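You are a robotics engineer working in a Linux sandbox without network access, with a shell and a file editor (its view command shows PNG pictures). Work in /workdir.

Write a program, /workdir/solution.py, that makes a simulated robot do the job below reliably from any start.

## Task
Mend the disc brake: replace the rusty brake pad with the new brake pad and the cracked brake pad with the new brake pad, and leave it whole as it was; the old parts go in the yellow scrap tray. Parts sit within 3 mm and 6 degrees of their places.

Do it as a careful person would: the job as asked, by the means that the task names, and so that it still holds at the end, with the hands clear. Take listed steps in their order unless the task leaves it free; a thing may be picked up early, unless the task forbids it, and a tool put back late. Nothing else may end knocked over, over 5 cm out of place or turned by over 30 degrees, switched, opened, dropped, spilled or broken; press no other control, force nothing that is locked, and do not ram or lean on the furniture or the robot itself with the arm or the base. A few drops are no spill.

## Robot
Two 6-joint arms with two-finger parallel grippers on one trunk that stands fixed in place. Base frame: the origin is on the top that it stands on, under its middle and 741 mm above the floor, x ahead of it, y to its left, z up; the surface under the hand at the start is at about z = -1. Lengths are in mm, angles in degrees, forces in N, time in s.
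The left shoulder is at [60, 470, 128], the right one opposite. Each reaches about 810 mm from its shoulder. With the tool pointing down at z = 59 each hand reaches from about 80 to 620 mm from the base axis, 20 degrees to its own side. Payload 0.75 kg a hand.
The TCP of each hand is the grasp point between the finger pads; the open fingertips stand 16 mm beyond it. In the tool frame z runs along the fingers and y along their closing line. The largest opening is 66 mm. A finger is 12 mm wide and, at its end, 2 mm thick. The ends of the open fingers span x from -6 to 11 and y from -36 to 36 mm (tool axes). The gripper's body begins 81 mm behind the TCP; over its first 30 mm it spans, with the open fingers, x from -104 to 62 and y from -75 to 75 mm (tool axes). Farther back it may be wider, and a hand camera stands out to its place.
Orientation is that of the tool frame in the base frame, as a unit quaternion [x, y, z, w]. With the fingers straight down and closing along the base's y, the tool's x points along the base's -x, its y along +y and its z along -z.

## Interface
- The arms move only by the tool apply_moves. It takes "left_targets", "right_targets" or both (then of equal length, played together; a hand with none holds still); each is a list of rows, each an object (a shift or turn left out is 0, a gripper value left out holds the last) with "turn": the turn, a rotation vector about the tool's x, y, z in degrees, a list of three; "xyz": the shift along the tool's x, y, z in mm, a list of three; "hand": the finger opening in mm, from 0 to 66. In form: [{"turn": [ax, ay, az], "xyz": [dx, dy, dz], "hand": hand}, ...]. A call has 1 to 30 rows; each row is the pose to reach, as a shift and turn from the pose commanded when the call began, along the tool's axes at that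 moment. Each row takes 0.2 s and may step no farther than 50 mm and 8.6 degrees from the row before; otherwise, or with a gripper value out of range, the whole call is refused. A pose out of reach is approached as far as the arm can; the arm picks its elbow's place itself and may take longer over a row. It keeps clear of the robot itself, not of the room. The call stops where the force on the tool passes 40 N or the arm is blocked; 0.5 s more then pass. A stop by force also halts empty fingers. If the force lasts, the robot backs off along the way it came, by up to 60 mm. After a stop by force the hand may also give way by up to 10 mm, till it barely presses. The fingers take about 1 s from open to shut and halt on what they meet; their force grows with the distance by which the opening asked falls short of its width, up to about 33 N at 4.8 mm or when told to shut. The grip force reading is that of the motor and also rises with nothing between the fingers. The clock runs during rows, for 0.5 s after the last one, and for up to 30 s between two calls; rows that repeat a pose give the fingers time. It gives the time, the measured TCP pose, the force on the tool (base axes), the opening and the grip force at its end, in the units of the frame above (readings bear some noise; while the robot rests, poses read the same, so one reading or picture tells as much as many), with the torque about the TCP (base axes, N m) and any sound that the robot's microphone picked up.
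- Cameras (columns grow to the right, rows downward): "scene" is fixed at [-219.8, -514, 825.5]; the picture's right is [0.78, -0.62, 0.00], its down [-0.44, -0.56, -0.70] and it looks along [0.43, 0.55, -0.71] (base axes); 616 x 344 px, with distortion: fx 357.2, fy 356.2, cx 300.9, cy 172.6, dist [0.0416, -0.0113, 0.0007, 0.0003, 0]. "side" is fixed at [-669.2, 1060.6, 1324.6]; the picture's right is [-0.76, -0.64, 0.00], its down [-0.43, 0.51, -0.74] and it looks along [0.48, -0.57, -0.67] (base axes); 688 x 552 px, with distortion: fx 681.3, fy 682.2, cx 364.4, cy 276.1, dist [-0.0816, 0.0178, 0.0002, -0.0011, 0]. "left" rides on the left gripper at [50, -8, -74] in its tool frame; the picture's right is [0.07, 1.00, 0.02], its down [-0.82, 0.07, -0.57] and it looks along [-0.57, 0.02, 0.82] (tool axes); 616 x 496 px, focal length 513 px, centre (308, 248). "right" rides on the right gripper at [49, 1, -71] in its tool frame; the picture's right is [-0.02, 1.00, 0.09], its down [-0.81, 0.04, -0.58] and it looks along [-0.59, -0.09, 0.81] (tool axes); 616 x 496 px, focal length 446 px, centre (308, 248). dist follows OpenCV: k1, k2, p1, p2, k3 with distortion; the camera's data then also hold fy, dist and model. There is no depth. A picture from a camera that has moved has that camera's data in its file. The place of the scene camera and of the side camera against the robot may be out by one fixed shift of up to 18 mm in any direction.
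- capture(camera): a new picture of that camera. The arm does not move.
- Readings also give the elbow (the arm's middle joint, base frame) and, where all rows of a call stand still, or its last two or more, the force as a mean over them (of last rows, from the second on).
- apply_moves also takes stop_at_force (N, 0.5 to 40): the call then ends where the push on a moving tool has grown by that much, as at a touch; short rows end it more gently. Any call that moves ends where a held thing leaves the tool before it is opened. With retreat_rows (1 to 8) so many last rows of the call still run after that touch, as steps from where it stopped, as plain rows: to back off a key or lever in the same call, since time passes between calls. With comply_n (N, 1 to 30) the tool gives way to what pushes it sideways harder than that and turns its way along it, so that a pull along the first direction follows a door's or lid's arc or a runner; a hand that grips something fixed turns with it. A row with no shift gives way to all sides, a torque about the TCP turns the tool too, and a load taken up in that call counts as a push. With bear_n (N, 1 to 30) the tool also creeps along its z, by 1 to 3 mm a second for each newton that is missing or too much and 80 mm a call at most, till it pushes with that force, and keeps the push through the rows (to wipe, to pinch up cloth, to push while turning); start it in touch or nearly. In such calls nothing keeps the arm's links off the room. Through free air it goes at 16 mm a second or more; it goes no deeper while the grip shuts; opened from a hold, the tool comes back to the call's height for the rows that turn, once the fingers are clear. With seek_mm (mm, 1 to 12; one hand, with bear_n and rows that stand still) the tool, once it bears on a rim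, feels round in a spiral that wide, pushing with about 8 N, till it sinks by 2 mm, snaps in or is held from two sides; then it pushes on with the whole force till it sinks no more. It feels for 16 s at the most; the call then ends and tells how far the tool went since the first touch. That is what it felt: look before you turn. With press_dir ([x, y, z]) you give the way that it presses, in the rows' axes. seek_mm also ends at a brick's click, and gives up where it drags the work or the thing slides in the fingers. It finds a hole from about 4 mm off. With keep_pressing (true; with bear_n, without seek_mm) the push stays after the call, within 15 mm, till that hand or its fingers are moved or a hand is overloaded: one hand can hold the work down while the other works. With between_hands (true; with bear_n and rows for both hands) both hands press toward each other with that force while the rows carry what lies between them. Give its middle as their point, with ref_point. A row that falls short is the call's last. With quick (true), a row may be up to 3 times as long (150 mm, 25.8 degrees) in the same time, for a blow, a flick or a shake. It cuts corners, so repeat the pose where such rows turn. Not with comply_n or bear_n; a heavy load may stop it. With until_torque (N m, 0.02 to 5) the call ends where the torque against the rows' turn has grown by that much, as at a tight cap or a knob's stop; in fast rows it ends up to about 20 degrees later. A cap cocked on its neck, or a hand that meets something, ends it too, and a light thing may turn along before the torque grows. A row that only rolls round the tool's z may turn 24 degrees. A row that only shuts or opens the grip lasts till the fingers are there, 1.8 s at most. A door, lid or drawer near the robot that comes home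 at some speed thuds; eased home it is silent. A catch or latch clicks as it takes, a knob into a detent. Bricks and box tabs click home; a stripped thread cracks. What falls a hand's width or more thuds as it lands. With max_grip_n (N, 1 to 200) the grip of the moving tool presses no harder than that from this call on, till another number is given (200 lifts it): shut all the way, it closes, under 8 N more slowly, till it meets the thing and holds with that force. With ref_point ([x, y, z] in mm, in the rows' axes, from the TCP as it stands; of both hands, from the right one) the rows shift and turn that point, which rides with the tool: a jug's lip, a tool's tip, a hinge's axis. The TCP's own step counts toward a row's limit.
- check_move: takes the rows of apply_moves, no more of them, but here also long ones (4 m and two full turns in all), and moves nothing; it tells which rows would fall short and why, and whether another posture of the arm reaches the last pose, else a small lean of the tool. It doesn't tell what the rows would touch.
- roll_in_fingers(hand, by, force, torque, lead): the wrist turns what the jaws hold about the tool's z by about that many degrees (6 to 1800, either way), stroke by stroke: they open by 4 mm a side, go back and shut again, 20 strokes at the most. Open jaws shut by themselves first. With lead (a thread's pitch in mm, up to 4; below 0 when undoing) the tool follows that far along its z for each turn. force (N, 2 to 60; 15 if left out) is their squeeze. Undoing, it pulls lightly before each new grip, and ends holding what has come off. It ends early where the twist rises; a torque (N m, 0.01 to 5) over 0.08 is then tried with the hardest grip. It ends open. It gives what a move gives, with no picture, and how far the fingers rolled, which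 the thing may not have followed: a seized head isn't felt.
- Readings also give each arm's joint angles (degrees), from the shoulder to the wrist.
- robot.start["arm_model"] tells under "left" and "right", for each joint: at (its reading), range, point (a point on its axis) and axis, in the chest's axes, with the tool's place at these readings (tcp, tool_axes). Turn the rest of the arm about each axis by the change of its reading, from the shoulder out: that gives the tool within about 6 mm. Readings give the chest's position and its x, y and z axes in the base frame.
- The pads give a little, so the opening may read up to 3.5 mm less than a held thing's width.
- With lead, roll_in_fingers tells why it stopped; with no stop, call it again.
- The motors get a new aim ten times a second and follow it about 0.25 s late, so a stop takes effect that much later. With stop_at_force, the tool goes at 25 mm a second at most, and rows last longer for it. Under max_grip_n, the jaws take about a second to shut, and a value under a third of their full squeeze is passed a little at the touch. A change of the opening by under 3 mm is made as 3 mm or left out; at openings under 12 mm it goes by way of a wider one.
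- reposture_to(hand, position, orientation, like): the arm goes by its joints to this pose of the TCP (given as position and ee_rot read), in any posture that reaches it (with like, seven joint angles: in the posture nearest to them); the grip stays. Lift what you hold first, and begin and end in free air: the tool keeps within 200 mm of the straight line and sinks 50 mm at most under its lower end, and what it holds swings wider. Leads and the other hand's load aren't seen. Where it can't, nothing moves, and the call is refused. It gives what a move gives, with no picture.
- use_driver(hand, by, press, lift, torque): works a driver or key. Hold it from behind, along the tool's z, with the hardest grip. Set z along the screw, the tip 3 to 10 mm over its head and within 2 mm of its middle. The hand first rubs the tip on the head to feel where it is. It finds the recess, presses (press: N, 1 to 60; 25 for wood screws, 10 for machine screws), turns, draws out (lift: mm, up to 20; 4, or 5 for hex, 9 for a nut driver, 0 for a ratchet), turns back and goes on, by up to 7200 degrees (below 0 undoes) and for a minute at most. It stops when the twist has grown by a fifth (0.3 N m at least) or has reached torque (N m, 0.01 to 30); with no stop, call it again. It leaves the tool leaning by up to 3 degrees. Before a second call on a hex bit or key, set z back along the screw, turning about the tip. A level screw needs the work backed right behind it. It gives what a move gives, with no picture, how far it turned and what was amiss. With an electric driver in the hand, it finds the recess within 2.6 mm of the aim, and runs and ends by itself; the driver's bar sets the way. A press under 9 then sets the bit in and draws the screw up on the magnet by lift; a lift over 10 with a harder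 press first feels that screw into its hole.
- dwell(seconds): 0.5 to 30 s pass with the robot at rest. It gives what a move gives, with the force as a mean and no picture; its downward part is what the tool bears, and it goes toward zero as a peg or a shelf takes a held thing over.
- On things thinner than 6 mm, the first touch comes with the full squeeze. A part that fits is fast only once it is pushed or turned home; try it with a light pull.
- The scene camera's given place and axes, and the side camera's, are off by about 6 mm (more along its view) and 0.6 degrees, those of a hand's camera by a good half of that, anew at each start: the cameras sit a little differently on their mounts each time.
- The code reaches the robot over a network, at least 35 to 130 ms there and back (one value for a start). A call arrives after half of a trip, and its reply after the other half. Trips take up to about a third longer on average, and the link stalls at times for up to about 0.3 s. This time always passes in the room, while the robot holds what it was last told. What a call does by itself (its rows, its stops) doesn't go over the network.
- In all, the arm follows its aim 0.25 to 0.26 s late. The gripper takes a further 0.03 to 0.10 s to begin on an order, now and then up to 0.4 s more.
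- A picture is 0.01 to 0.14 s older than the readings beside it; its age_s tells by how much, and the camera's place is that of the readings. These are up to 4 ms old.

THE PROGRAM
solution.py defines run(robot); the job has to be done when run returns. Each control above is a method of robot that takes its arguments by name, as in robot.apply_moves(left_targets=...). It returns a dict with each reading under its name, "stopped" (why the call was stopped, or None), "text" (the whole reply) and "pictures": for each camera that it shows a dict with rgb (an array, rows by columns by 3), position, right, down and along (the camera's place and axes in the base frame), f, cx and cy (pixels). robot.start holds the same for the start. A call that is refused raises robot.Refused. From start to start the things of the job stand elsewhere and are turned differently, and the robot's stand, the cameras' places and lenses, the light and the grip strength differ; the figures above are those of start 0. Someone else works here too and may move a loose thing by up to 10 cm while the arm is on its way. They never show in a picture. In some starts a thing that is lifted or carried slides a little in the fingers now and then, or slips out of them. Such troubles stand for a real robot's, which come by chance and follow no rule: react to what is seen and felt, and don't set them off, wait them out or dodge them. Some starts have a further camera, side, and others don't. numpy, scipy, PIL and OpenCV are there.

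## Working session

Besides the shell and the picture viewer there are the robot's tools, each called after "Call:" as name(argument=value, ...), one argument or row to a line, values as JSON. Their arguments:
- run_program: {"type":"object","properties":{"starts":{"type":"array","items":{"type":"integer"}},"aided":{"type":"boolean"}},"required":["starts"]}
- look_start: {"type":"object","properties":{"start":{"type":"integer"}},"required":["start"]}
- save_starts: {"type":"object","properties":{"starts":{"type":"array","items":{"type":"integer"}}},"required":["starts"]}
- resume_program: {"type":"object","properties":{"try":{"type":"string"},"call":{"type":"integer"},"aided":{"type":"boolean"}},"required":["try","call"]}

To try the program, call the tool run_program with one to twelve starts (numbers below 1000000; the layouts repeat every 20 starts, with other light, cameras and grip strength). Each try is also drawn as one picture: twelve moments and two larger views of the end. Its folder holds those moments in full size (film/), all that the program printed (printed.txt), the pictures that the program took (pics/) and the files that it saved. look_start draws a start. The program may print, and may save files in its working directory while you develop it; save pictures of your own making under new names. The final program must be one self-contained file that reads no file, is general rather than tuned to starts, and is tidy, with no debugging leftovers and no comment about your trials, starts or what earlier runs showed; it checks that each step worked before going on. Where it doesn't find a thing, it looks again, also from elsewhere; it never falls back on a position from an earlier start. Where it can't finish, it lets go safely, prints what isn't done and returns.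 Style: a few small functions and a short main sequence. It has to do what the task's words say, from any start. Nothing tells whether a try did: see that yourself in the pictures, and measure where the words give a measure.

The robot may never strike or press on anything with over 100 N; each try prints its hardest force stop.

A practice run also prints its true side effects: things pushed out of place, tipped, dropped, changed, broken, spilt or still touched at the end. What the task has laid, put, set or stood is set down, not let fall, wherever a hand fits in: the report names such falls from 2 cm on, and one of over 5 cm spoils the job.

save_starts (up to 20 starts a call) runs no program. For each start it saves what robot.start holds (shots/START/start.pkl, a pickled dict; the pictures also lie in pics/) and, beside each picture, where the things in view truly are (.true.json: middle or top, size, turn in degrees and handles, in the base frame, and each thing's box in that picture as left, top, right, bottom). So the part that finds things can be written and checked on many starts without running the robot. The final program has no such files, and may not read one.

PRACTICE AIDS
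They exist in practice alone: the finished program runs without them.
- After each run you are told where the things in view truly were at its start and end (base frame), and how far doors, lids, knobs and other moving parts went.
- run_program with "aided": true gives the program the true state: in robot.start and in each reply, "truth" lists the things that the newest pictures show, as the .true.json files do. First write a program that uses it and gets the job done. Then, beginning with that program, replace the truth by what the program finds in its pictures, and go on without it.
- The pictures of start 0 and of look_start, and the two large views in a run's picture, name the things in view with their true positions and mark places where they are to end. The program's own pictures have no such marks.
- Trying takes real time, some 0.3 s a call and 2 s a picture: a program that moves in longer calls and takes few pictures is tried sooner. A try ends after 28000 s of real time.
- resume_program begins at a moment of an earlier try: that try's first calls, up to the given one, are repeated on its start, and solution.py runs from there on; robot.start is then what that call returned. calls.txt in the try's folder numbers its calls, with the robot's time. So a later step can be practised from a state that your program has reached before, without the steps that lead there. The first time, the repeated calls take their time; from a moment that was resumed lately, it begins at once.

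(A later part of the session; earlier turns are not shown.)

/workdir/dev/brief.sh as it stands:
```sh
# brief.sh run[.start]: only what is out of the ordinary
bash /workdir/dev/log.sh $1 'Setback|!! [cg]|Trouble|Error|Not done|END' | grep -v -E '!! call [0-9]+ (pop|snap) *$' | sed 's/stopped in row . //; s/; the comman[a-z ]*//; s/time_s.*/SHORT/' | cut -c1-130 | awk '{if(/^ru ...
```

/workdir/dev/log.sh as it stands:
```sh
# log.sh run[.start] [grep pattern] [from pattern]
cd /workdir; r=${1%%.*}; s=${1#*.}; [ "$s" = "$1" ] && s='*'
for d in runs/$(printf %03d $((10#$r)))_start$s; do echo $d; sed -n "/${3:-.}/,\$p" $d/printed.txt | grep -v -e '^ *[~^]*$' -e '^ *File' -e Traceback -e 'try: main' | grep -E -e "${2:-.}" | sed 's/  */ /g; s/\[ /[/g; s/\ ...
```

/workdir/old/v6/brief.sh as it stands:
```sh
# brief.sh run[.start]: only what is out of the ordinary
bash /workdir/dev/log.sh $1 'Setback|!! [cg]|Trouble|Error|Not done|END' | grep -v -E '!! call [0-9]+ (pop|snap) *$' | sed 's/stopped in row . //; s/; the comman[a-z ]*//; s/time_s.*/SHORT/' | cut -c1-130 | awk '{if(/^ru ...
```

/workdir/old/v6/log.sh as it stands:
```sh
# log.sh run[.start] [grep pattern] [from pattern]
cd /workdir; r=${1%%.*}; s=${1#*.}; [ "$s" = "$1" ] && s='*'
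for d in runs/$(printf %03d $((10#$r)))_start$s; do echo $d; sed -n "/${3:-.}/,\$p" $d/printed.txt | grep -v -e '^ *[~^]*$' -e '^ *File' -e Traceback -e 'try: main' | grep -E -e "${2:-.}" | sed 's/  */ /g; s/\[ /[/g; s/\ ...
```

Call:
run_program(
  starts=[170,171,172,173,174,175,176,177,178,179],
)

```text
start 170: the program ran to its end; ended at 982 s after 668 calls; force stops 0; side effects: none; picture: runs/058_start170/film.png
truly, at the start (base frame, mm): new brake pad middle [191.0, -258.0, 55.0], turned -82.0 degrees; new brake pad middle [249.0, -250.0, 55.0], turned -82.0 degrees; pad pin middle [192.0, 4.0, 147.0], turned -82.0 degrees; pad cover middle [203.0, 6.0, 154.0], turned -82.0 degrees; rusty brake pad middle [191.0, 4.0, 145.0], turned -82.0 degrees; cracked brake pad middle [216.0, 8.0, 145.0], turned 98.0 degrees; yellow scrap tray top [172.0, 268.0, 3.0], turned -91.0 degrees; leaflet middle [493.0, 394.0, 123.0], turned -77.0 degrees; brake cleaner can middle [501.0, 705.0, 102.0], turned -58.0 degrees; scrap tray middle [172.0, 268.0, 16.0], turned -91.0 degrees; hydraulic fluid bottle middle [623.0, -17.0, 102.0], turned -105.0 degrees
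truly, at the end (base frame, mm): new brake pad middle [190.0, 4.0, 145.0], turned -82.0 degrees; new brake pad middle [216.0, 8.0, 145.0], turned 98.0 degrees; pad pin middle [192.0, 4.0, 147.0], turned -82.0 degrees; pad cover middle [203.0, 6.0, 154.0], turned -82.0 degrees; rusty brake pad middle [203.0, 279.0, 10.0], turned -175.0 degrees; cracked brake pad middle [143.0, 283.0, 10.0], turned 3.0 degrees; yellow scrap tray top [172.0, 269.0, 3.0], turned -91.0 degrees; scrap tray middle [172.0, 269.0, 16.0], turned -91.0 degrees; leaflet middle [493.0, 394.0, 123.0], turned -77.0 degrees
Setback: the pad pin left the fingers.
The brake is mended, and the old pads are in the scrap tray.

start 171: the program ran to its end; ended at 972 s after 650 calls; force stops 0; side effects: none; picture: runs/058_start171/film.png
truly, at the start (base frame, mm): new brake pad middle [246.0, -322.0, 54.0], turned -93.0 degrees; new brake pad middle [304.0, -326.0, 54.0], turned -93.0 degrees; pad pin middle [298.0, -65.0, 145.0], turned -93.0 degrees; pad cover middle [309.0, -66.0, 152.0], turned -93.0 degrees; rusty brake pad middle [297.0, -65.0, 142.0], turned -93.0 degrees; cracked brake pad middle [322.0, -66.0, 142.0], turned 87.0 degrees; yellow scrap tray top [308.0, 229.0, 3.0], turned -93.0 degrees; scrap tray middle [308.0, 229.0, 16.0], turned -93.0 degrees
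truly, at the end (base frame, mm): new brake pad middle [297.0, -64.0, 142.0], turned -93.0 degrees; new brake pad middle [322.0, -66.0, 142.0], turned 86.0 degrees; pad pin middle [297.0, -65.0, 144.0], turned 86.0 degrees; pad cover middle [309.0, -66.0, 152.0], turned -94.0 degrees; rusty brake pad middle [341.0, 238.0, 10.0], turned -6.0 degrees; cracked brake pad middle [279.0, 239.0, 10.0], turned 170.0 degrees; yellow scrap tray top [308.0, 229.0, 3.0], turned -93.0 degrees; scrap tray middle [308.0, 229.0, 16.0], turned -93.0 degrees
Setback: the pad pin left the fingers.
Setback: the pad pin left the fingers.
The brake is mended, and the old pads are in the scrap tray.

start 172: the program ran to its end; ended at 1061 s after 709 calls; force stops 0; side effects: none; picture: runs/058_start172/film.png
truly, at the start (base frame, mm): new brake pad middle [148.0, -272.0, 49.0], turned -103.0 degrees; new brake pad middle [205.0, -285.0, 49.0], turned -103.0 degrees; pad pin middle [245.0, -27.0, 140.0], turned -103.0 degrees; pad cover middle [256.0, -30.0, 147.0], turned -103.0 degrees; rusty brake pad middle [244.0, -27.0, 138.0], turned -103.0 degrees; cracked brake pad middle [268.0, -33.0, 138.0], turned 77.0 degrees; yellow scrap tray top [314.0, 250.0, -3.0], turned -96.0 degrees; scrap tray middle [314.0, 250.0, 10.0], turned -96.0 degrees; hydraulic fluid bottle middle [635.0, -224.0, 109.0], turned -96.0 degrees
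truly, at the end (base frame, mm): new brake pad middle [245.0, -26.0, 138.0], turned -104.0 degrees; new brake pad middle [268.0, -32.0, 138.0], turned 76.0 degrees; pad pin middle [246.0, -27.0, 140.0], turned -103.0 degrees; pad cover middle [256.0, -30.0, 147.0], turned -104.0 degrees; rusty brake pad middle [346.0, 257.0, 4.0], turned -7.0 degrees; cracked brake pad middle [285.0, 262.0, 4.0], turned 171.0 degrees; yellow scrap tray top [314.0, 250.0, -3.0], turned -96.0 degrees; scrap tray middle [314.0, 250.0, 10.0], turned -96.0 degrees; leaflet middle [529.0, 128.0, 119.0], turned -92.0 degrees
The brake is mended, and the old pads are in the scrap tray.

start 173: the program ran to its end; ended at 925 s after 654 calls; force stops 0; side effects: none; picture: runs/058_start173/film.png
truly, at the start (base frame, mm): new brake pad middle [315.0, -220.0, 46.0], turned -79.0 degrees; new brake pad middle [372.0, -209.0, 46.0], turned -79.0 degrees; pad pin middle [301.0, 42.0, 138.0], turned -79.0 degrees; pad cover middle [312.0, 44.0, 145.0], turned -79.0 degrees; rusty brake pad middle [299.0, 42.0, 135.0], turned -79.0 degrees; cracked brake pad middle [324.0, 47.0, 135.0], turned 101.0 degrees; yellow scrap tray top [259.0, 305.0, -6.0], turned -86.0 degrees; scrap tray middle [259.0, 305.0, 7.0], turned -86.0 degrees; leaflet middle [580.0, 307.0, 117.0], turned -62.0 degrees
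truly, at the end (base frame, mm): new brake pad middle [300.0, 42.0, 135.0], turned -79.0 degrees; new brake pad middle [324.0, 47.0, 135.0], turned 101.0 degrees; pad pin middle [301.0, 42.0, 138.0], turned -78.0 degrees; pad cover middle [312.0, 44.0, 145.0], turned -78.0 degrees; rusty brake pad middle [290.0, 316.0, 1.0], turned 3.0 degrees; cracked brake pad middle [227.0, 305.0, 1.0], turned -178.0 degrees; yellow scrap tray top [259.0, 305.0, -6.0], turned -86.0 degrees; scrap tray middle [259.0, 305.0, 7.0], turned -86.0 degrees; leaflet middle [580.0, 307.0, 117.0], turned -62.0 degrees
The brake is mended, and the old pads are in the scrap tray.

start 174: the program ran to its end; ended at 945 s after 595 calls; force stops 0; side effects: none; picture: runs/058_start174/film.png
truly, at the start (base frame, mm): new brake pad middle [168.0, -267.0, 44.0], turned -87.0 degrees; new brake pad middle [203.0, -270.0, 44.0], turned -85.0 degrees; pad pin middle [191.0, -6.0, 132.0], turned -87.0 degrees; pad cover middle [201.0, -5.0, 138.0], turned -87.0 degrees; rusty brake pad middle [189.0, -6.0, 129.0], turned -87.0 degrees; cracked brake pad middle [213.0, -4.0, 129.0], turned 93.0 degrees; yellow scrap tray top [189.0, 274.0, -6.0], turned -82.0 degrees; leaflet middle [394.0, 287.0, 124.0], turned -84.0 degrees; scrap tray middle [189.0, 274.0, 7.0], turned -82.0 degrees; hydraulic fluid bottle middle [653.0, -120.0, 92.0], turned -67.0 degrees
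truly, at the end (base frame, mm): new brake pad middle [213.0, -5.0, 129.0], turned 93.0 degrees; new brake pad middle [188.0, -5.0, 129.0], turned -87.0 degrees; pad pin middle [191.0, -6.0, 131.0], turned -86.0 degrees; pad cover middle [201.0, -5.0, 138.0], turned -87.0 degrees; rusty brake pad middle [221.0, 283.0, 1.0], turned -170.0 degrees; cracked brake pad middle [162.0, 278.0, 1.0], turned 7.0 degrees; yellow scrap tray top [189.0, 274.0, -6.0], turned -82.0 degrees; leaflet middle [394.0, 287.0, 124.0], turned -84.0 degrees; scrap tray middle [189.0, 274.0, 7.0], turned -82.0 degrees
The brake is mended, and the old pads are in the scrap tray.

start 175: the program ran to its end; ended at 950 s after 657 calls; force stops 0; side effects: none; picture: runs/058_start175/film.png
truly, at the start (base frame, mm): new brake pad middle [274.0, -280.0, 47.0], turned -76.0 degrees; new brake pad middle [352.0, -272.0, 47.0], turned -80.0 degrees; pad pin middle [288.0, -19.0, 137.0], turned -80.0 degrees; pad cover middle [299.0, -17.0, 144.0], turned -80.0 degrees; rusty brake pad middle [287.0, -19.0, 134.0], turned -80.0 degrees; cracked brake pad middle [311.0, -15.0, 134.0], turned 100.0 degrees; yellow scrap tray top [255.0, 251.0, -3.0], turned -68.0 degrees; scrap tray middle [255.0, 251.0, 11.0], turned -68.0 degrees; leaflet middle [519.0, 205.0, 123.0], turned -87.0 degrees; brake cleaner can middle [619.0, 673.0, 94.0], turned -60.0 degrees
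truly, at the end (base frame, mm): new brake pad middle [287.0, -19.0, 134.0], turned -80.0 degrees; new brake pad middle [311.0, -15.0, 134.0], turned 99.0 degrees; pad pin middle [288.0, -19.0, 137.0], turned -80.0 degrees; pad cover middle [299.0, -17.0, 144.0], turned -80.0 degrees; rusty brake pad middle [283.0, 276.0, 3.0], turned 22.0 degrees; cracked brake pad middle [224.0, 245.0, 3.0], turned -158.0 degrees; yellow scrap tray top [255.0, 251.0, -3.0], turned -68.0 degrees; scrap tray middle [255.0, 251.0, 11.0], turned -68.0 degrees; leaflet middle [519.0, 205.0, 123.0], turned -87.0 degrees
The brake is mended, and the old pads are in the scrap tray.

start 176: the program ran to its end; ended at 1040 s after 704 calls; force stops 0; side effects: none; picture: runs/058_start176/film.png
truly, at the start (base frame, mm): new brake pad middle [173.0, -246.0, 53.0], turned -101.0 degrees; new brake pad middle [209.0, -256.0, 53.0], turned -101.0 degrees; pad pin middle [261.0, 1.0, 142.0], turned -101.0 degrees; pad cover middle [272.0, -1.0, 149.0], turned -101.0 degrees; rusty brake pad middle [260.0, 1.0, 139.0], turned -101.0 degrees; cracked brake pad middle [284.0, -3.0, 139.0], turned 79.0 degrees; yellow scrap tray top [319.0, 286.0, 2.0], turned -104.0 degrees; scrap tray middle [319.0, 286.0, 16.0], turned -104.0 degrees; leaflet middle [543.0, 201.0, 129.0], turned -108.0 degrees; hydraulic fluid bottle middle [618.0, -181.0, 105.0], turned -111.0 degrees
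truly, at the end (base frame, mm): new brake pad middle [285.0, -3.0, 139.0], turned 78.0 degrees; new brake pad middle [261.0, 1.0, 139.0], turned -102.0 degrees; pad pin middle [262.0, 1.0, 142.0], turned -101.0 degrees; pad cover middle [272.0, -1.0, 149.0], turned -102.0 degrees; rusty brake pad middle [353.0, 283.0, 9.0], turned -17.0 degrees; cracked brake pad middle [289.0, 293.0, 9.0], turned 163.0 degrees; yellow scrap tray top [319.0, 286.0, 2.0], turned -104.0 degrees; scrap tray middle [319.0, 286.0, 16.0], turned -104.0 degrees; leaflet middle [543.0, 201.0, 129.0], turned -108.0 degrees
Setback: the rusty pad left the fingers.
The brake is mended, and the old pads are in the scrap tray.

start 177: the program ran to its end; ended at 937 s after 631 calls; force stops 0; side effects: none; picture: runs/058_start177/film.png
truly, at the start (base frame, mm): new brake pad middle [302.0, -268.0, 51.0], turned -87.0 degrees; new brake pad middle [360.0, -264.0, 51.0], turned -87.0 degrees; pad pin middle [324.0, -6.0, 143.0], turned -87.0 degrees; pad cover middle [335.0, -5.0, 150.0], turned -87.0 degrees; rusty brake pad middle [322.0, -6.0, 141.0], turned -87.0 degrees; cracked brake pad middle [348.0, -5.0, 141.0], turned 93.0 degrees; yellow scrap tray top [326.0, 263.0, -1.0], turned -77.0 degrees; scrap tray middle [326.0, 263.0, 13.0], turned -77.0 degrees
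truly, at the end (base frame, mm): new brake pad middle [348.0, -5.0, 141.0], turned 92.0 degrees; new brake pad middle [323.0, -6.0, 141.0], turned -87.0 degrees; pad pin middle [325.0, -6.0, 143.0], turned -87.0 degrees; pad cover middle [335.0, -5.0, 150.0], turned -87.0 degrees; rusty brake pad middle [354.0, 275.0, 6.0], turned 12.0 degrees; cracked brake pad middle [296.0, 264.0, 6.0], turned -168.0 degrees; yellow scrap tray top [326.0, 264.0, -1.0], turned -77.0 degrees; scrap tray middle [326.0, 264.0, 13.0], turned -77.0 degrees
Setback: the new rear pad is not home.
The brake is mended, and the old pads are in the scrap tray.

start 178: the program ran to its end; ended at 1051 s after 712 calls; force stops 0; side effects: none; picture: runs/058_start178/film.png
truly, at the start (base frame, mm): new brake pad middle [195.0, -373.0, 49.0], turned -94.0 degrees; new brake pad middle [231.0, -392.0, 49.0], turned -96.0 degrees; pad pin middle [251.0, -117.0, 143.0], turned -94.0 degrees; pad cover middle [263.0, -117.0, 150.0], turned -94.0 degrees; rusty brake pad middle [250.0, -117.0, 140.0], turned -94.0 degrees; cracked brake pad middle [276.0, -118.0, 140.0], turned 86.0 degrees; yellow scrap tray top [283.0, 164.0, -4.0], turned -104.0 degrees
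truly, at the end (base frame, mm): new brake pad middle [276.0, -119.0, 140.0], turned 86.0 degrees; new brake pad middle [250.0, -116.0, 140.0], turned -94.0 degrees; pad pin middle [252.0, -117.0, 143.0], turned -94.0 degrees; pad cover middle [263.0, -117.0, 150.0], turned -94.0 degrees; rusty brake pad middle [322.0, 173.0, 3.0], turned -16.0 degrees; cracked brake pad middle [253.0, 180.0, 3.0], turned 159.0 degrees; yellow scrap tray top [283.0, 164.0, -4.0], turned -104.0 degrees; scrap tray middle [283.0, 164.0, 10.0], turned -104.0 degrees; leaflet middle [568.0, 176.0, 131.0], turned -77.0 degrees
Setback: the pad pin left the fingers.
The brake is mended, and the old pads are in the scrap tray.

start 179: the program ran to its end; ended at 984 s after 666 calls; force stops 0; side effects: none; picture: runs/058_start179/film.png
truly, at the start (base frame, mm): new brake pad middle [277.0, -258.0, 46.0], turned -90.0 degrees; new brake pad middle [333.0, -258.0, 46.0], turned -90.0 degrees; pad pin middle [314.0, 2.0, 134.0], turned -90.0 degrees; pad cover middle [325.0, 2.0, 141.0], turned -90.0 degrees; rusty brake pad middle [312.0, 2.0, 132.0], turned -90.0 degrees; cracked brake pad middle [337.0, 2.0, 132.0], turned 90.0 degrees; yellow scrap tray top [295.0, 290.0, -4.0], turned -95.0 degrees; scrap tray middle [295.0, 290.0, 10.0], turned -95.0 degrees; leaflet middle [589.0, 281.0, 132.0], turned -98.0 degrees
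truly, at the end (base frame, mm): new brake pad middle [337.0, 3.0, 132.0], turned 90.0 degrees; new brake pad middle [312.0, 2.0, 132.0], turned -90.0 degrees; pad pin middle [314.0, 2.0, 134.0], turned -90.0 degrees; pad cover middle [325.0, 2.0, 141.0], turned -90.0 degrees; rusty brake pad middle [330.0, 308.0, 3.0], turned -6.0 degrees; cracked brake pad middle [268.0, 295.0, 3.0], turned 174.0 degrees; yellow scrap tray top [295.0, 288.0, -4.0], turned -96.0 degrees; scrap tray middle [295.0, 288.0, 10.0], turned -96.0 degrees; leaflet middle [589.0, 281.0, 132.0], turned -98.0 degrees
The brake is mended, and the old pads are in the scrap tray.
```

View /workdir/runs/058_start171/film.png

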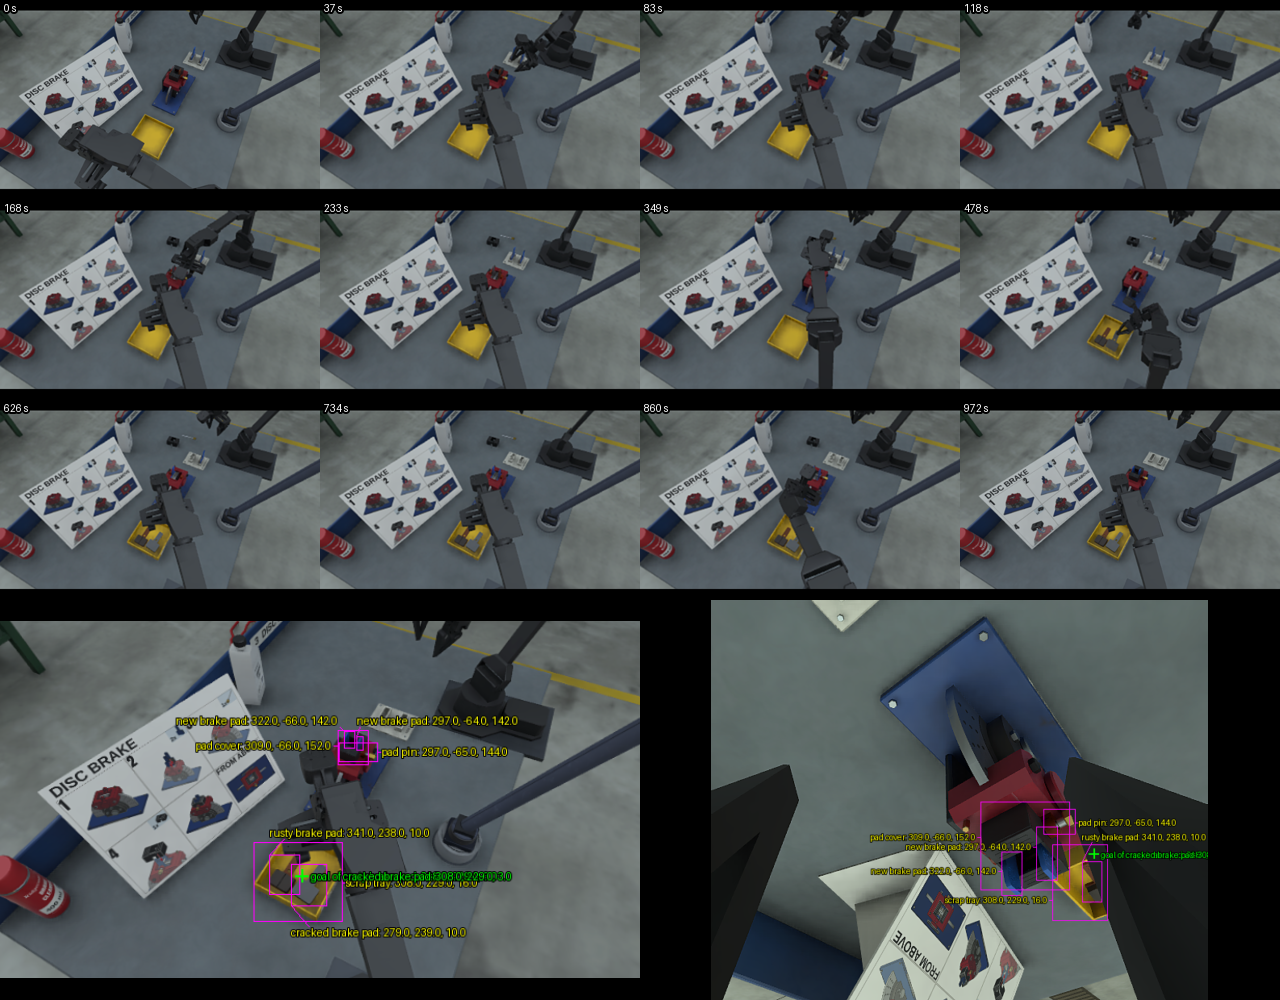

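```bash
cd /workdir && cp solution.py old/final_v13.py && mkdir -p old/v13 && cp dev/p[1-7]*.py old/v13/ && ls old/v13
```

```text
p1_geom.py
p2_shapes.py
p3_vision.py
p4_arm.py
p5_find.py
p6_hand.py
p7_job.py
```

```bash
cd /workdir && cmp solution.py old/final_v13.py && echo same && ls runs | tail -12
```

```text
same
057_start1034
057_start1038
058_start170
058_start171
058_start172
058_start173
058_start174
058_start175
058_start176
058_start177
058_start178
058_start179
```

Call:
run_program(
  starts=[160,161,162,163,164,165,166,167,168,169],
)

```text
start 160: the program ran to its end; ended at 931 s after 639 calls; force stops 0; side effects: none; picture: runs/059_start160/film.png
truly, at the start (base frame, mm): new brake pad middle [168.0, -274.0, 54.0], turned -79.0 degrees; new brake pad middle [224.0, -263.0, 54.0], turned -79.0 degrees; pad pin middle [157.0, -11.0, 144.0], turned -79.0 degrees; pad cover middle [167.0, -9.0, 151.0], turned -79.0 degrees; rusty brake pad middle [155.0, -11.0, 142.0], turned -79.0 degrees; cracked brake pad middle [180.0, -7.0, 142.0], turned 101.0 degrees; yellow scrap tray top [112.0, 254.0, 3.0], turned -76.0 degrees; leaflet middle [378.0, 395.0, 126.0], turned -80.0 degrees; brake cleaner can middle [506.0, 663.0, 108.0], turned -51.0 degrees; hydraulic fluid bottle middle [611.0, -87.0, 103.0], turned -53.0 degrees; scrap tray middle [112.0, 254.0, 16.0], turned -76.0 degrees
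truly, at the end (base frame, mm): new brake pad middle [154.0, -11.0, 142.0], turned -79.0 degrees; new brake pad middle [180.0, -6.0, 142.0], turned 100.0 degrees; pad pin middle [157.0, -11.0, 144.0], turned -79.0 degrees; pad cover middle [167.0, -9.0, 151.0], turned -79.0 degrees; rusty brake pad middle [146.0, 269.0, 10.0], turned -163.0 degrees; cracked brake pad middle [85.0, 254.0, 10.0], turned 15.0 degrees; yellow scrap tray top [112.0, 255.0, 3.0], turned -76.0 degrees; leaflet middle [378.0, 395.0, 126.0], turned -80.0 degrees; scrap tray middle [112.0, 255.0, 16.0], turned -76.0 degrees
The brake is mended, and the old pads are in the scrap tray.

start 161: the program ran to its end; ended at 952 s after 653 calls; force stops 0; side effects: none; picture: runs/059_start161/film.png
truly, at the start (base frame, mm): new brake pad middle [237.0, -290.0, 46.0], turned -80.0 degrees; new brake pad middle [268.0, -265.0, 46.0], turned -85.0 degrees; pad pin middle [227.0, -28.0, 133.0], turned -80.0 degrees; pad cover middle [237.0, -26.0, 140.0], turned -80.0 degrees; rusty brake pad middle [225.0, -28.0, 131.0], turned -80.0 degrees; cracked brake pad middle [249.0, -24.0, 131.0], turned 100.0 degrees; yellow scrap tray top [187.0, 246.0, -3.0], turned -79.0 degrees; brake cleaner can middle [475.0, 614.0, 99.0], turned -56.0 degrees; leaflet middle [437.0, 257.0, 135.0], turned -76.0 degrees; scrap tray middle [187.0, 246.0, 11.0], turned -79.0 degrees
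truly, at the end (base frame, mm): new brake pad middle [225.0, -28.0, 131.0], turned -80.0 degrees; new brake pad middle [249.0, -23.0, 131.0], turned 100.0 degrees; pad pin middle [227.0, -28.0, 133.0], turned -80.0 degrees; pad cover middle [237.0, -26.0, 140.0], turned -80.0 degrees; rusty brake pad middle [219.0, 262.0, 4.0], turned -168.0 degrees; cracked brake pad middle [157.0, 252.0, 4.0], turned 11.0 degrees; yellow scrap tray top [187.0, 247.0, -3.0], turned -79.0 degrees; leaflet middle [437.0, 257.0, 135.0], turned -76.0 degrees; scrap tray middle [187.0, 247.0, 11.0], turned -79.0 degrees
The brake is mended, and the old pads are in the scrap tray.

start 162: the program ran to its end; ended at 865 s after 569 calls; force stops 0; side effects: none; picture: runs/059_start162/film.png
truly, at the start (base frame, mm): new brake pad middle [118.0, -339.0, 47.0], turned -105.0 degrees; new brake pad middle [172.0, -353.0, 47.0], turned -105.0 degrees; pad pin middle [221.0, -97.0, 135.0], turned -105.0 degrees; pad cover middle [231.0, -100.0, 142.0], turned -105.0 degrees; rusty brake pad middle [220.0, -97.0, 133.0], turned -105.0 degrees; cracked brake pad middle [243.0, -103.0, 133.0], turned 75.0 degrees; yellow scrap tray top [270.0, 185.0, -2.0], turned -110.0 degrees; hydraulic fluid bottle middle [628.0, -245.0, 94.0], turned -39.0 degrees; scrap tray middle [270.0, 185.0, 10.0], turned -110.0 degrees; leaflet middle [600.0, 133.0, 133.0], turned -103.0 degrees
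truly, at the end (base frame, mm): new brake pad middle [243.0, -103.0, 133.0], turned 75.0 degrees; new brake pad middle [219.0, -97.0, 133.0], turned -105.0 degrees; pad pin middle [221.0, -97.0, 135.0], turned -104.0 degrees; pad cover middle [231.0, -100.0, 142.0], turned -106.0 degrees; rusty brake pad middle [302.0, 185.0, 4.0], turned -21.0 degrees; cracked brake pad middle [243.0, 205.0, 4.0], turned 160.0 degrees; yellow scrap tray top [270.0, 185.0, -2.0], turned -110.0 degrees; scrap tray middle [270.0, 185.0, 10.0], turned -110.0 degrees
The brake is mended, and the old pads are in the scrap tray.

start 163: the program ran to its end; ended at 975 s after 644 calls; force stops 0; side effects: none; picture: runs/059_start163/film.png
truly, at the start (base frame, mm): new brake pad middle [281.0, -236.0, 46.0], turned -86.0 degrees; new brake pad middle [339.0, -232.0, 46.0], turned -86.0 degrees; pad pin middle [302.0, 26.0, 138.0], turned -86.0 degrees; pad cover middle [312.0, 27.0, 145.0], turned -86.0 degrees; rusty brake pad middle [300.0, 26.0, 135.0], turned -86.0 degrees; cracked brake pad middle [325.0, 28.0, 135.0], turned 94.0 degrees; yellow scrap tray top [292.0, 294.0, -5.0], turned -94.0 degrees; scrap tray middle [292.0, 294.0, 9.0], turned -94.0 degrees
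truly, at the end (base frame, mm): new brake pad middle [325.0, 27.0, 135.0], turned 94.0 degrees; new brake pad middle [299.0, 27.0, 135.0], turned -86.0 degrees; pad pin middle [302.0, 26.0, 137.0], turned -86.0 degrees; pad cover middle [312.0, 27.0, 145.0], turned -86.0 degrees; rusty brake pad middle [325.0, 301.0, 2.0], turned -5.0 degrees; cracked brake pad middle [265.0, 307.0, 2.0], turned 174.0 degrees; yellow scrap tray top [292.0, 294.0, -5.0], turned -94.0 degrees; scrap tray middle [292.0, 294.0, 9.0], turned -94.0 degrees; leaflet middle [545.0, 385.0, 115.0], turned -78.0 degrees
The brake is mended, and the old pads are in the scrap tray.

start 164: the program ran to its end; ended at 926 s after 652 calls; force stops 0; side effects: none; picture: runs/059_start164/film.png
truly, at the start (base frame, mm): new brake pad middle [167.0, -241.0, 46.0], turned -103.0 degrees; new brake pad middle [249.0, -254.0, 46.0], turned -111.0 degrees; pad pin middle [263.0, 4.0, 138.0], turned -103.0 degrees; pad cover middle [274.0, 1.0, 145.0], turned -103.0 degrees; rusty brake pad middle [261.0, 4.0, 135.0], turned -103.0 degrees; cracked brake pad middle [286.0, -2.0, 135.0], turned 77.0 degrees; yellow scrap tray top [339.0, 255.0, -5.0], turned -114.0 degrees; scrap tray middle [339.0, 255.0, 8.0], turned -114.0 degrees; leaflet middle [572.0, 208.0, 121.0], turned -99.0 degrees; hydraulic fluid bottle middle [639.0, -171.0, 100.0], turned -108.0 degrees
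truly, at the end (base frame, mm): new brake pad middle [261.0, 5.0, 135.0], turned -103.0 degrees; new brake pad middle [286.0, -1.0, 135.0], turned 76.0 degrees; pad pin middle [263.0, 4.0, 138.0], turned -103.0 degrees; pad cover middle [274.0, 1.0, 145.0], turned -104.0 degrees; rusty brake pad middle [371.0, 253.0, 2.0], turned -32.0 degrees; cracked brake pad middle [314.0, 275.0, 2.0], turned 152.0 degrees; yellow scrap tray top [342.0, 256.0, -5.0], turned -115.0 degrees; scrap tray middle [342.0, 256.0, 8.0], turned -115.0 degrees; leaflet middle [572.0, 208.0, 121.0], turned -99.0 degrees
The brake is mended, and the old pads are in the scrap tray.

start 165: the program ran to its end; ended at 899 s after 614 calls; force stops 0; side effects: none; picture: runs/059_start165/film.png
truly, at the start (base frame, mm): new brake pad middle [176.0, -358.0, 52.0], turned -99.0 degrees; new brake pad middle [233.0, -368.0, 52.0], turned -99.0 degrees; pad pin middle [255.0, -108.0, 144.0], turned -99.0 degrees; pad cover middle [265.0, -109.0, 151.0], turned -99.0 degrees; rusty brake pad middle [253.0, -107.0, 141.0], turned -99.0 degrees; cracked brake pad middle [278.0, -111.0, 141.0], turned 81.0 degrees; yellow scrap tray top [294.0, 150.0, 1.0], turned -103.0 degrees; hydraulic fluid bottle middle [660.0, -329.0, 101.0], turned -129.0 degrees; scrap tray middle [294.0, 150.0, 14.0], turned -103.0 degrees
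truly, at the end (base frame, mm): new brake pad middle [278.0, -112.0, 141.0], turned 80.0 degrees; new brake pad middle [253.0, -108.0, 141.0], turned -100.0 degrees; pad pin middle [255.0, -108.0, 144.0], turned -99.0 degrees; pad cover middle [265.0, -109.0, 151.0], turned -100.0 degrees; rusty brake pad middle [325.0, 151.0, 8.0], turned -16.0 degrees; cracked brake pad middle [268.0, 165.0, 8.0], turned 158.0 degrees; yellow scrap tray top [294.0, 150.0, 1.0], turned -103.0 degrees; scrap tray middle [294.0, 150.0, 14.0], turned -103.0 degrees
The brake is mended, and the old pads are in the scrap tray.

start 166: the program ran to its end; ended at 905 s after 603 calls; force stops 0; side effects: none; picture: runs/059_start166/film.png
truly, at the start (base frame, mm): new brake pad middle [275.0, -248.0, 50.0], turned -76.0 degrees; new brake pad middle [330.0, -235.0, 50.0], turned -76.0 degrees; pad pin middle [248.0, 13.0, 139.0], turned -76.0 degrees; pad cover middle [259.0, 15.0, 145.0], turned -76.0 degrees; rusty brake pad middle [247.0, 12.0, 136.0], turned -76.0 degrees; cracked brake pad middle [270.0, 18.0, 136.0], turned 104.0 degrees; yellow scrap tray top [181.0, 294.0, 0.0], turned -72.0 degrees; scrap tray middle [181.0, 294.0, 14.0], turned -72.0 degrees; leaflet middle [532.0, 343.0, 134.0], turned -72.0 degrees
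truly, at the end (base frame, mm): new brake pad middle [270.0, 18.0, 136.0], turned 104.0 degrees; new brake pad middle [246.0, 13.0, 136.0], turned -76.0 degrees; pad pin middle [249.0, 13.0, 139.0], turned -76.0 degrees; pad cover middle [259.0, 15.0, 145.0], turned -77.0 degrees; rusty brake pad middle [208.0, 311.0, 7.0], turned 19.0 degrees; cracked brake pad middle [149.0, 286.0, 7.0], turned -160.0 degrees; yellow scrap tray top [181.0, 295.0, 0.0], turned -72.0 degrees; scrap tray middle [181.0, 295.0, 14.0], turned -72.0 degrees; leaflet middle [532.0, 343.0, 134.0], turned -72.0 degrees
The brake is mended, and the old pads are in the scrap tray.

start 167: the program ran to its end; ended at 1032 s after 678 calls; force stops 0; side effects: none; picture: runs/059_start167/film.png
truly, at the start (base frame, mm): new brake pad middle [160.0, -284.0, 54.0], turned -92.0 degrees; new brake pad middle [218.0, -286.0, 54.0], turned -92.0 degrees; pad pin middle [209.0, -26.0, 145.0], turned -92.0 degrees; pad cover middle [220.0, -26.0, 152.0], turned -92.0 degrees; rusty brake pad middle [207.0, -26.0, 142.0], turned -92.0 degrees; cracked brake pad middle [232.0, -27.0, 142.0], turned 88.0 degrees; yellow scrap tray top [205.0, 268.0, 3.0], turned -84.0 degrees; scrap tray middle [205.0, 268.0, 16.0], turned -84.0 degrees; leaflet middle [589.0, 263.0, 127.0], turned -87.0 degrees; brake cleaner can middle [674.0, 579.0, 99.0], turned -115.0 degrees
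truly, at the end (base frame, mm): new brake pad middle [232.0, -26.0, 142.0], turned 87.0 degrees; new brake pad middle [207.0, -26.0, 142.0], turned -93.0 degrees; pad pin middle [209.0, -26.0, 145.0], turned -92.0 degrees; pad cover middle [220.0, -26.0, 152.0], turned -93.0 degrees; rusty brake pad middle [237.0, 281.0, 10.0], turned -170.0 degrees; cracked brake pad middle [174.0, 276.0, 10.0], turned 8.0 degrees; yellow scrap tray top [205.0, 268.0, 3.0], turned -84.0 degrees; scrap tray middle [205.0, 268.0, 16.0], turned -84.0 degrees; leaflet middle [589.0, 263.0, 127.0], turned -87.0 degrees
The brake is mended, and the old pads are in the scrap tray.

start 168: the program ran to its end; ended at 1027 s after 725 calls; force stops 0; side effects: none; picture: runs/059_start168/film.png
truly, at the start (base frame, mm): new brake pad middle [304.0, -230.0, 52.0], turned -83.0 degrees; new brake pad middle [364.0, -223.0, 52.0], turned -83.0 degrees; pad pin middle [311.0, 33.0, 147.0], turned -83.0 degrees; pad cover middle [322.0, 34.0, 154.0], turned -83.0 degrees; rusty brake pad middle [309.0, 33.0, 144.0], turned -83.0 degrees; cracked brake pad middle [335.0, 36.0, 144.0], turned 97.0 degrees; yellow scrap tray top [261.0, 312.0, -1.0], turned -79.0 degrees; scrap tray middle [261.0, 312.0, 13.0], turned -79.0 degrees; leaflet middle [507.0, 387.0, 126.0], turned -91.0 degrees
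truly, at the end (base frame, mm): new brake pad middle [309.0, 32.0, 144.0], turned -84.0 degrees; new brake pad middle [335.0, 35.0, 144.0], turned 97.0 degrees; pad pin middle [311.0, 33.0, 147.0], turned -83.0 degrees; pad cover middle [322.0, 34.0, 154.0], turned -83.0 degrees; rusty brake pad middle [292.0, 325.0, 6.0], turned 10.0 degrees; cracked brake pad middle [231.0, 319.0, 6.0], turned 10.0 degrees; yellow scrap tray top [261.0, 312.0, -1.0], turned -79.0 degrees; scrap tray middle [261.0, 312.0, 13.0], turned -79.0 degrees; leaflet middle [507.0, 387.0, 126.0], turned -91.0 degrees
Setback: the pad cover left the fingers.
The brake is mended, and the old pads are in the scrap tray.

start 169: the program ran to its end; ended at 1121 s after 708 calls; force stops 0; side effects: none; picture: runs/059_start169/film.png
truly, at the start (base frame, mm): new brake pad middle [206.0, -242.0, 49.0], turned -97.0 degrees; new brake pad middle [264.0, -249.0, 49.0], turned -97.0 degrees; pad pin middle [274.0, 12.0, 142.0], turned -97.0 degrees; pad cover middle [285.0, 10.0, 149.0], turned -97.0 degrees; rusty brake pad middle [273.0, 12.0, 139.0], turned -97.0 degrees; cracked brake pad middle [298.0, 9.0, 139.0], turned 83.0 degrees; yellow scrap tray top [309.0, 304.0, -3.0], turned -97.0 degrees; scrap tray middle [309.0, 304.0, 11.0], turned -97.0 degrees
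truly, at the end (base frame, mm): new brake pad middle [272.0, 12.0, 139.0], turned -97.0 degrees; new brake pad middle [298.0, 9.0, 139.0], turned 83.0 degrees; pad pin middle [275.0, 12.0, 142.0], turned -97.0 degrees; pad cover middle [285.0, 10.0, 149.0], turned -97.0 degrees; rusty brake pad middle [347.0, 302.0, 4.0], turned -8.0 degrees; cracked brake pad middle [283.0, 310.0, 4.0], turned 173.0 degrees; yellow scrap tray top [309.0, 305.0, -3.0], turned -97.0 degrees; scrap tray middle [309.0, 305.0, 11.0], turned -97.0 degrees
Setback: the pad cover left the fingers.
The brake is mended, and the old pads are in the scrap tray.
```

```bash
cd /workdir && ls runs/059_start169 && bash dev/brief.sh 058 && bash dev/brief.sh 059 && grep -n -i -E "open\(|pickle|truth|imwrite|\.save|debug|trial|start [0-9]|TODO|import " solution.py; python3 -m pyflakes solution.py 2>&1 | head
```

```text
calls.txt
film
film.png
pics
printed.txt
solution.py

058_start170: Setback: the pad pin left the fingers.| 
058_start171: Setback: the pad pin left the fingers.| Setback: the pad pin left the fingers.| 
058_start172: 
058_start173: 
058_start174: 
058_start175: 
058_start176: Setback: the rusty pad left the fingers.| 
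058_start177: Setback: the new rear pad is not home.| 
058_start178: Setback: the pad pin left the fingers.| 
058_start179: 

059_start160: 
059_start161: 
059_start162: 
059_start163: 
059_start164: 
059_start165: 
059_start166: 
059_start167: 
059_start168: Setback: the pad cover left the fingers.| 
059_start169: Setback: the pad cover left the fingers.| 
6:import contextlib
7:import functools
8:import time
10:import cv2
11:import numpy as np
12:from scipy.optimize import least_squares
13:from scipy.spatial import ConvexHull
14:from scipy.spatial.transform import Rotation
python3.13: No module named pyflakes
```

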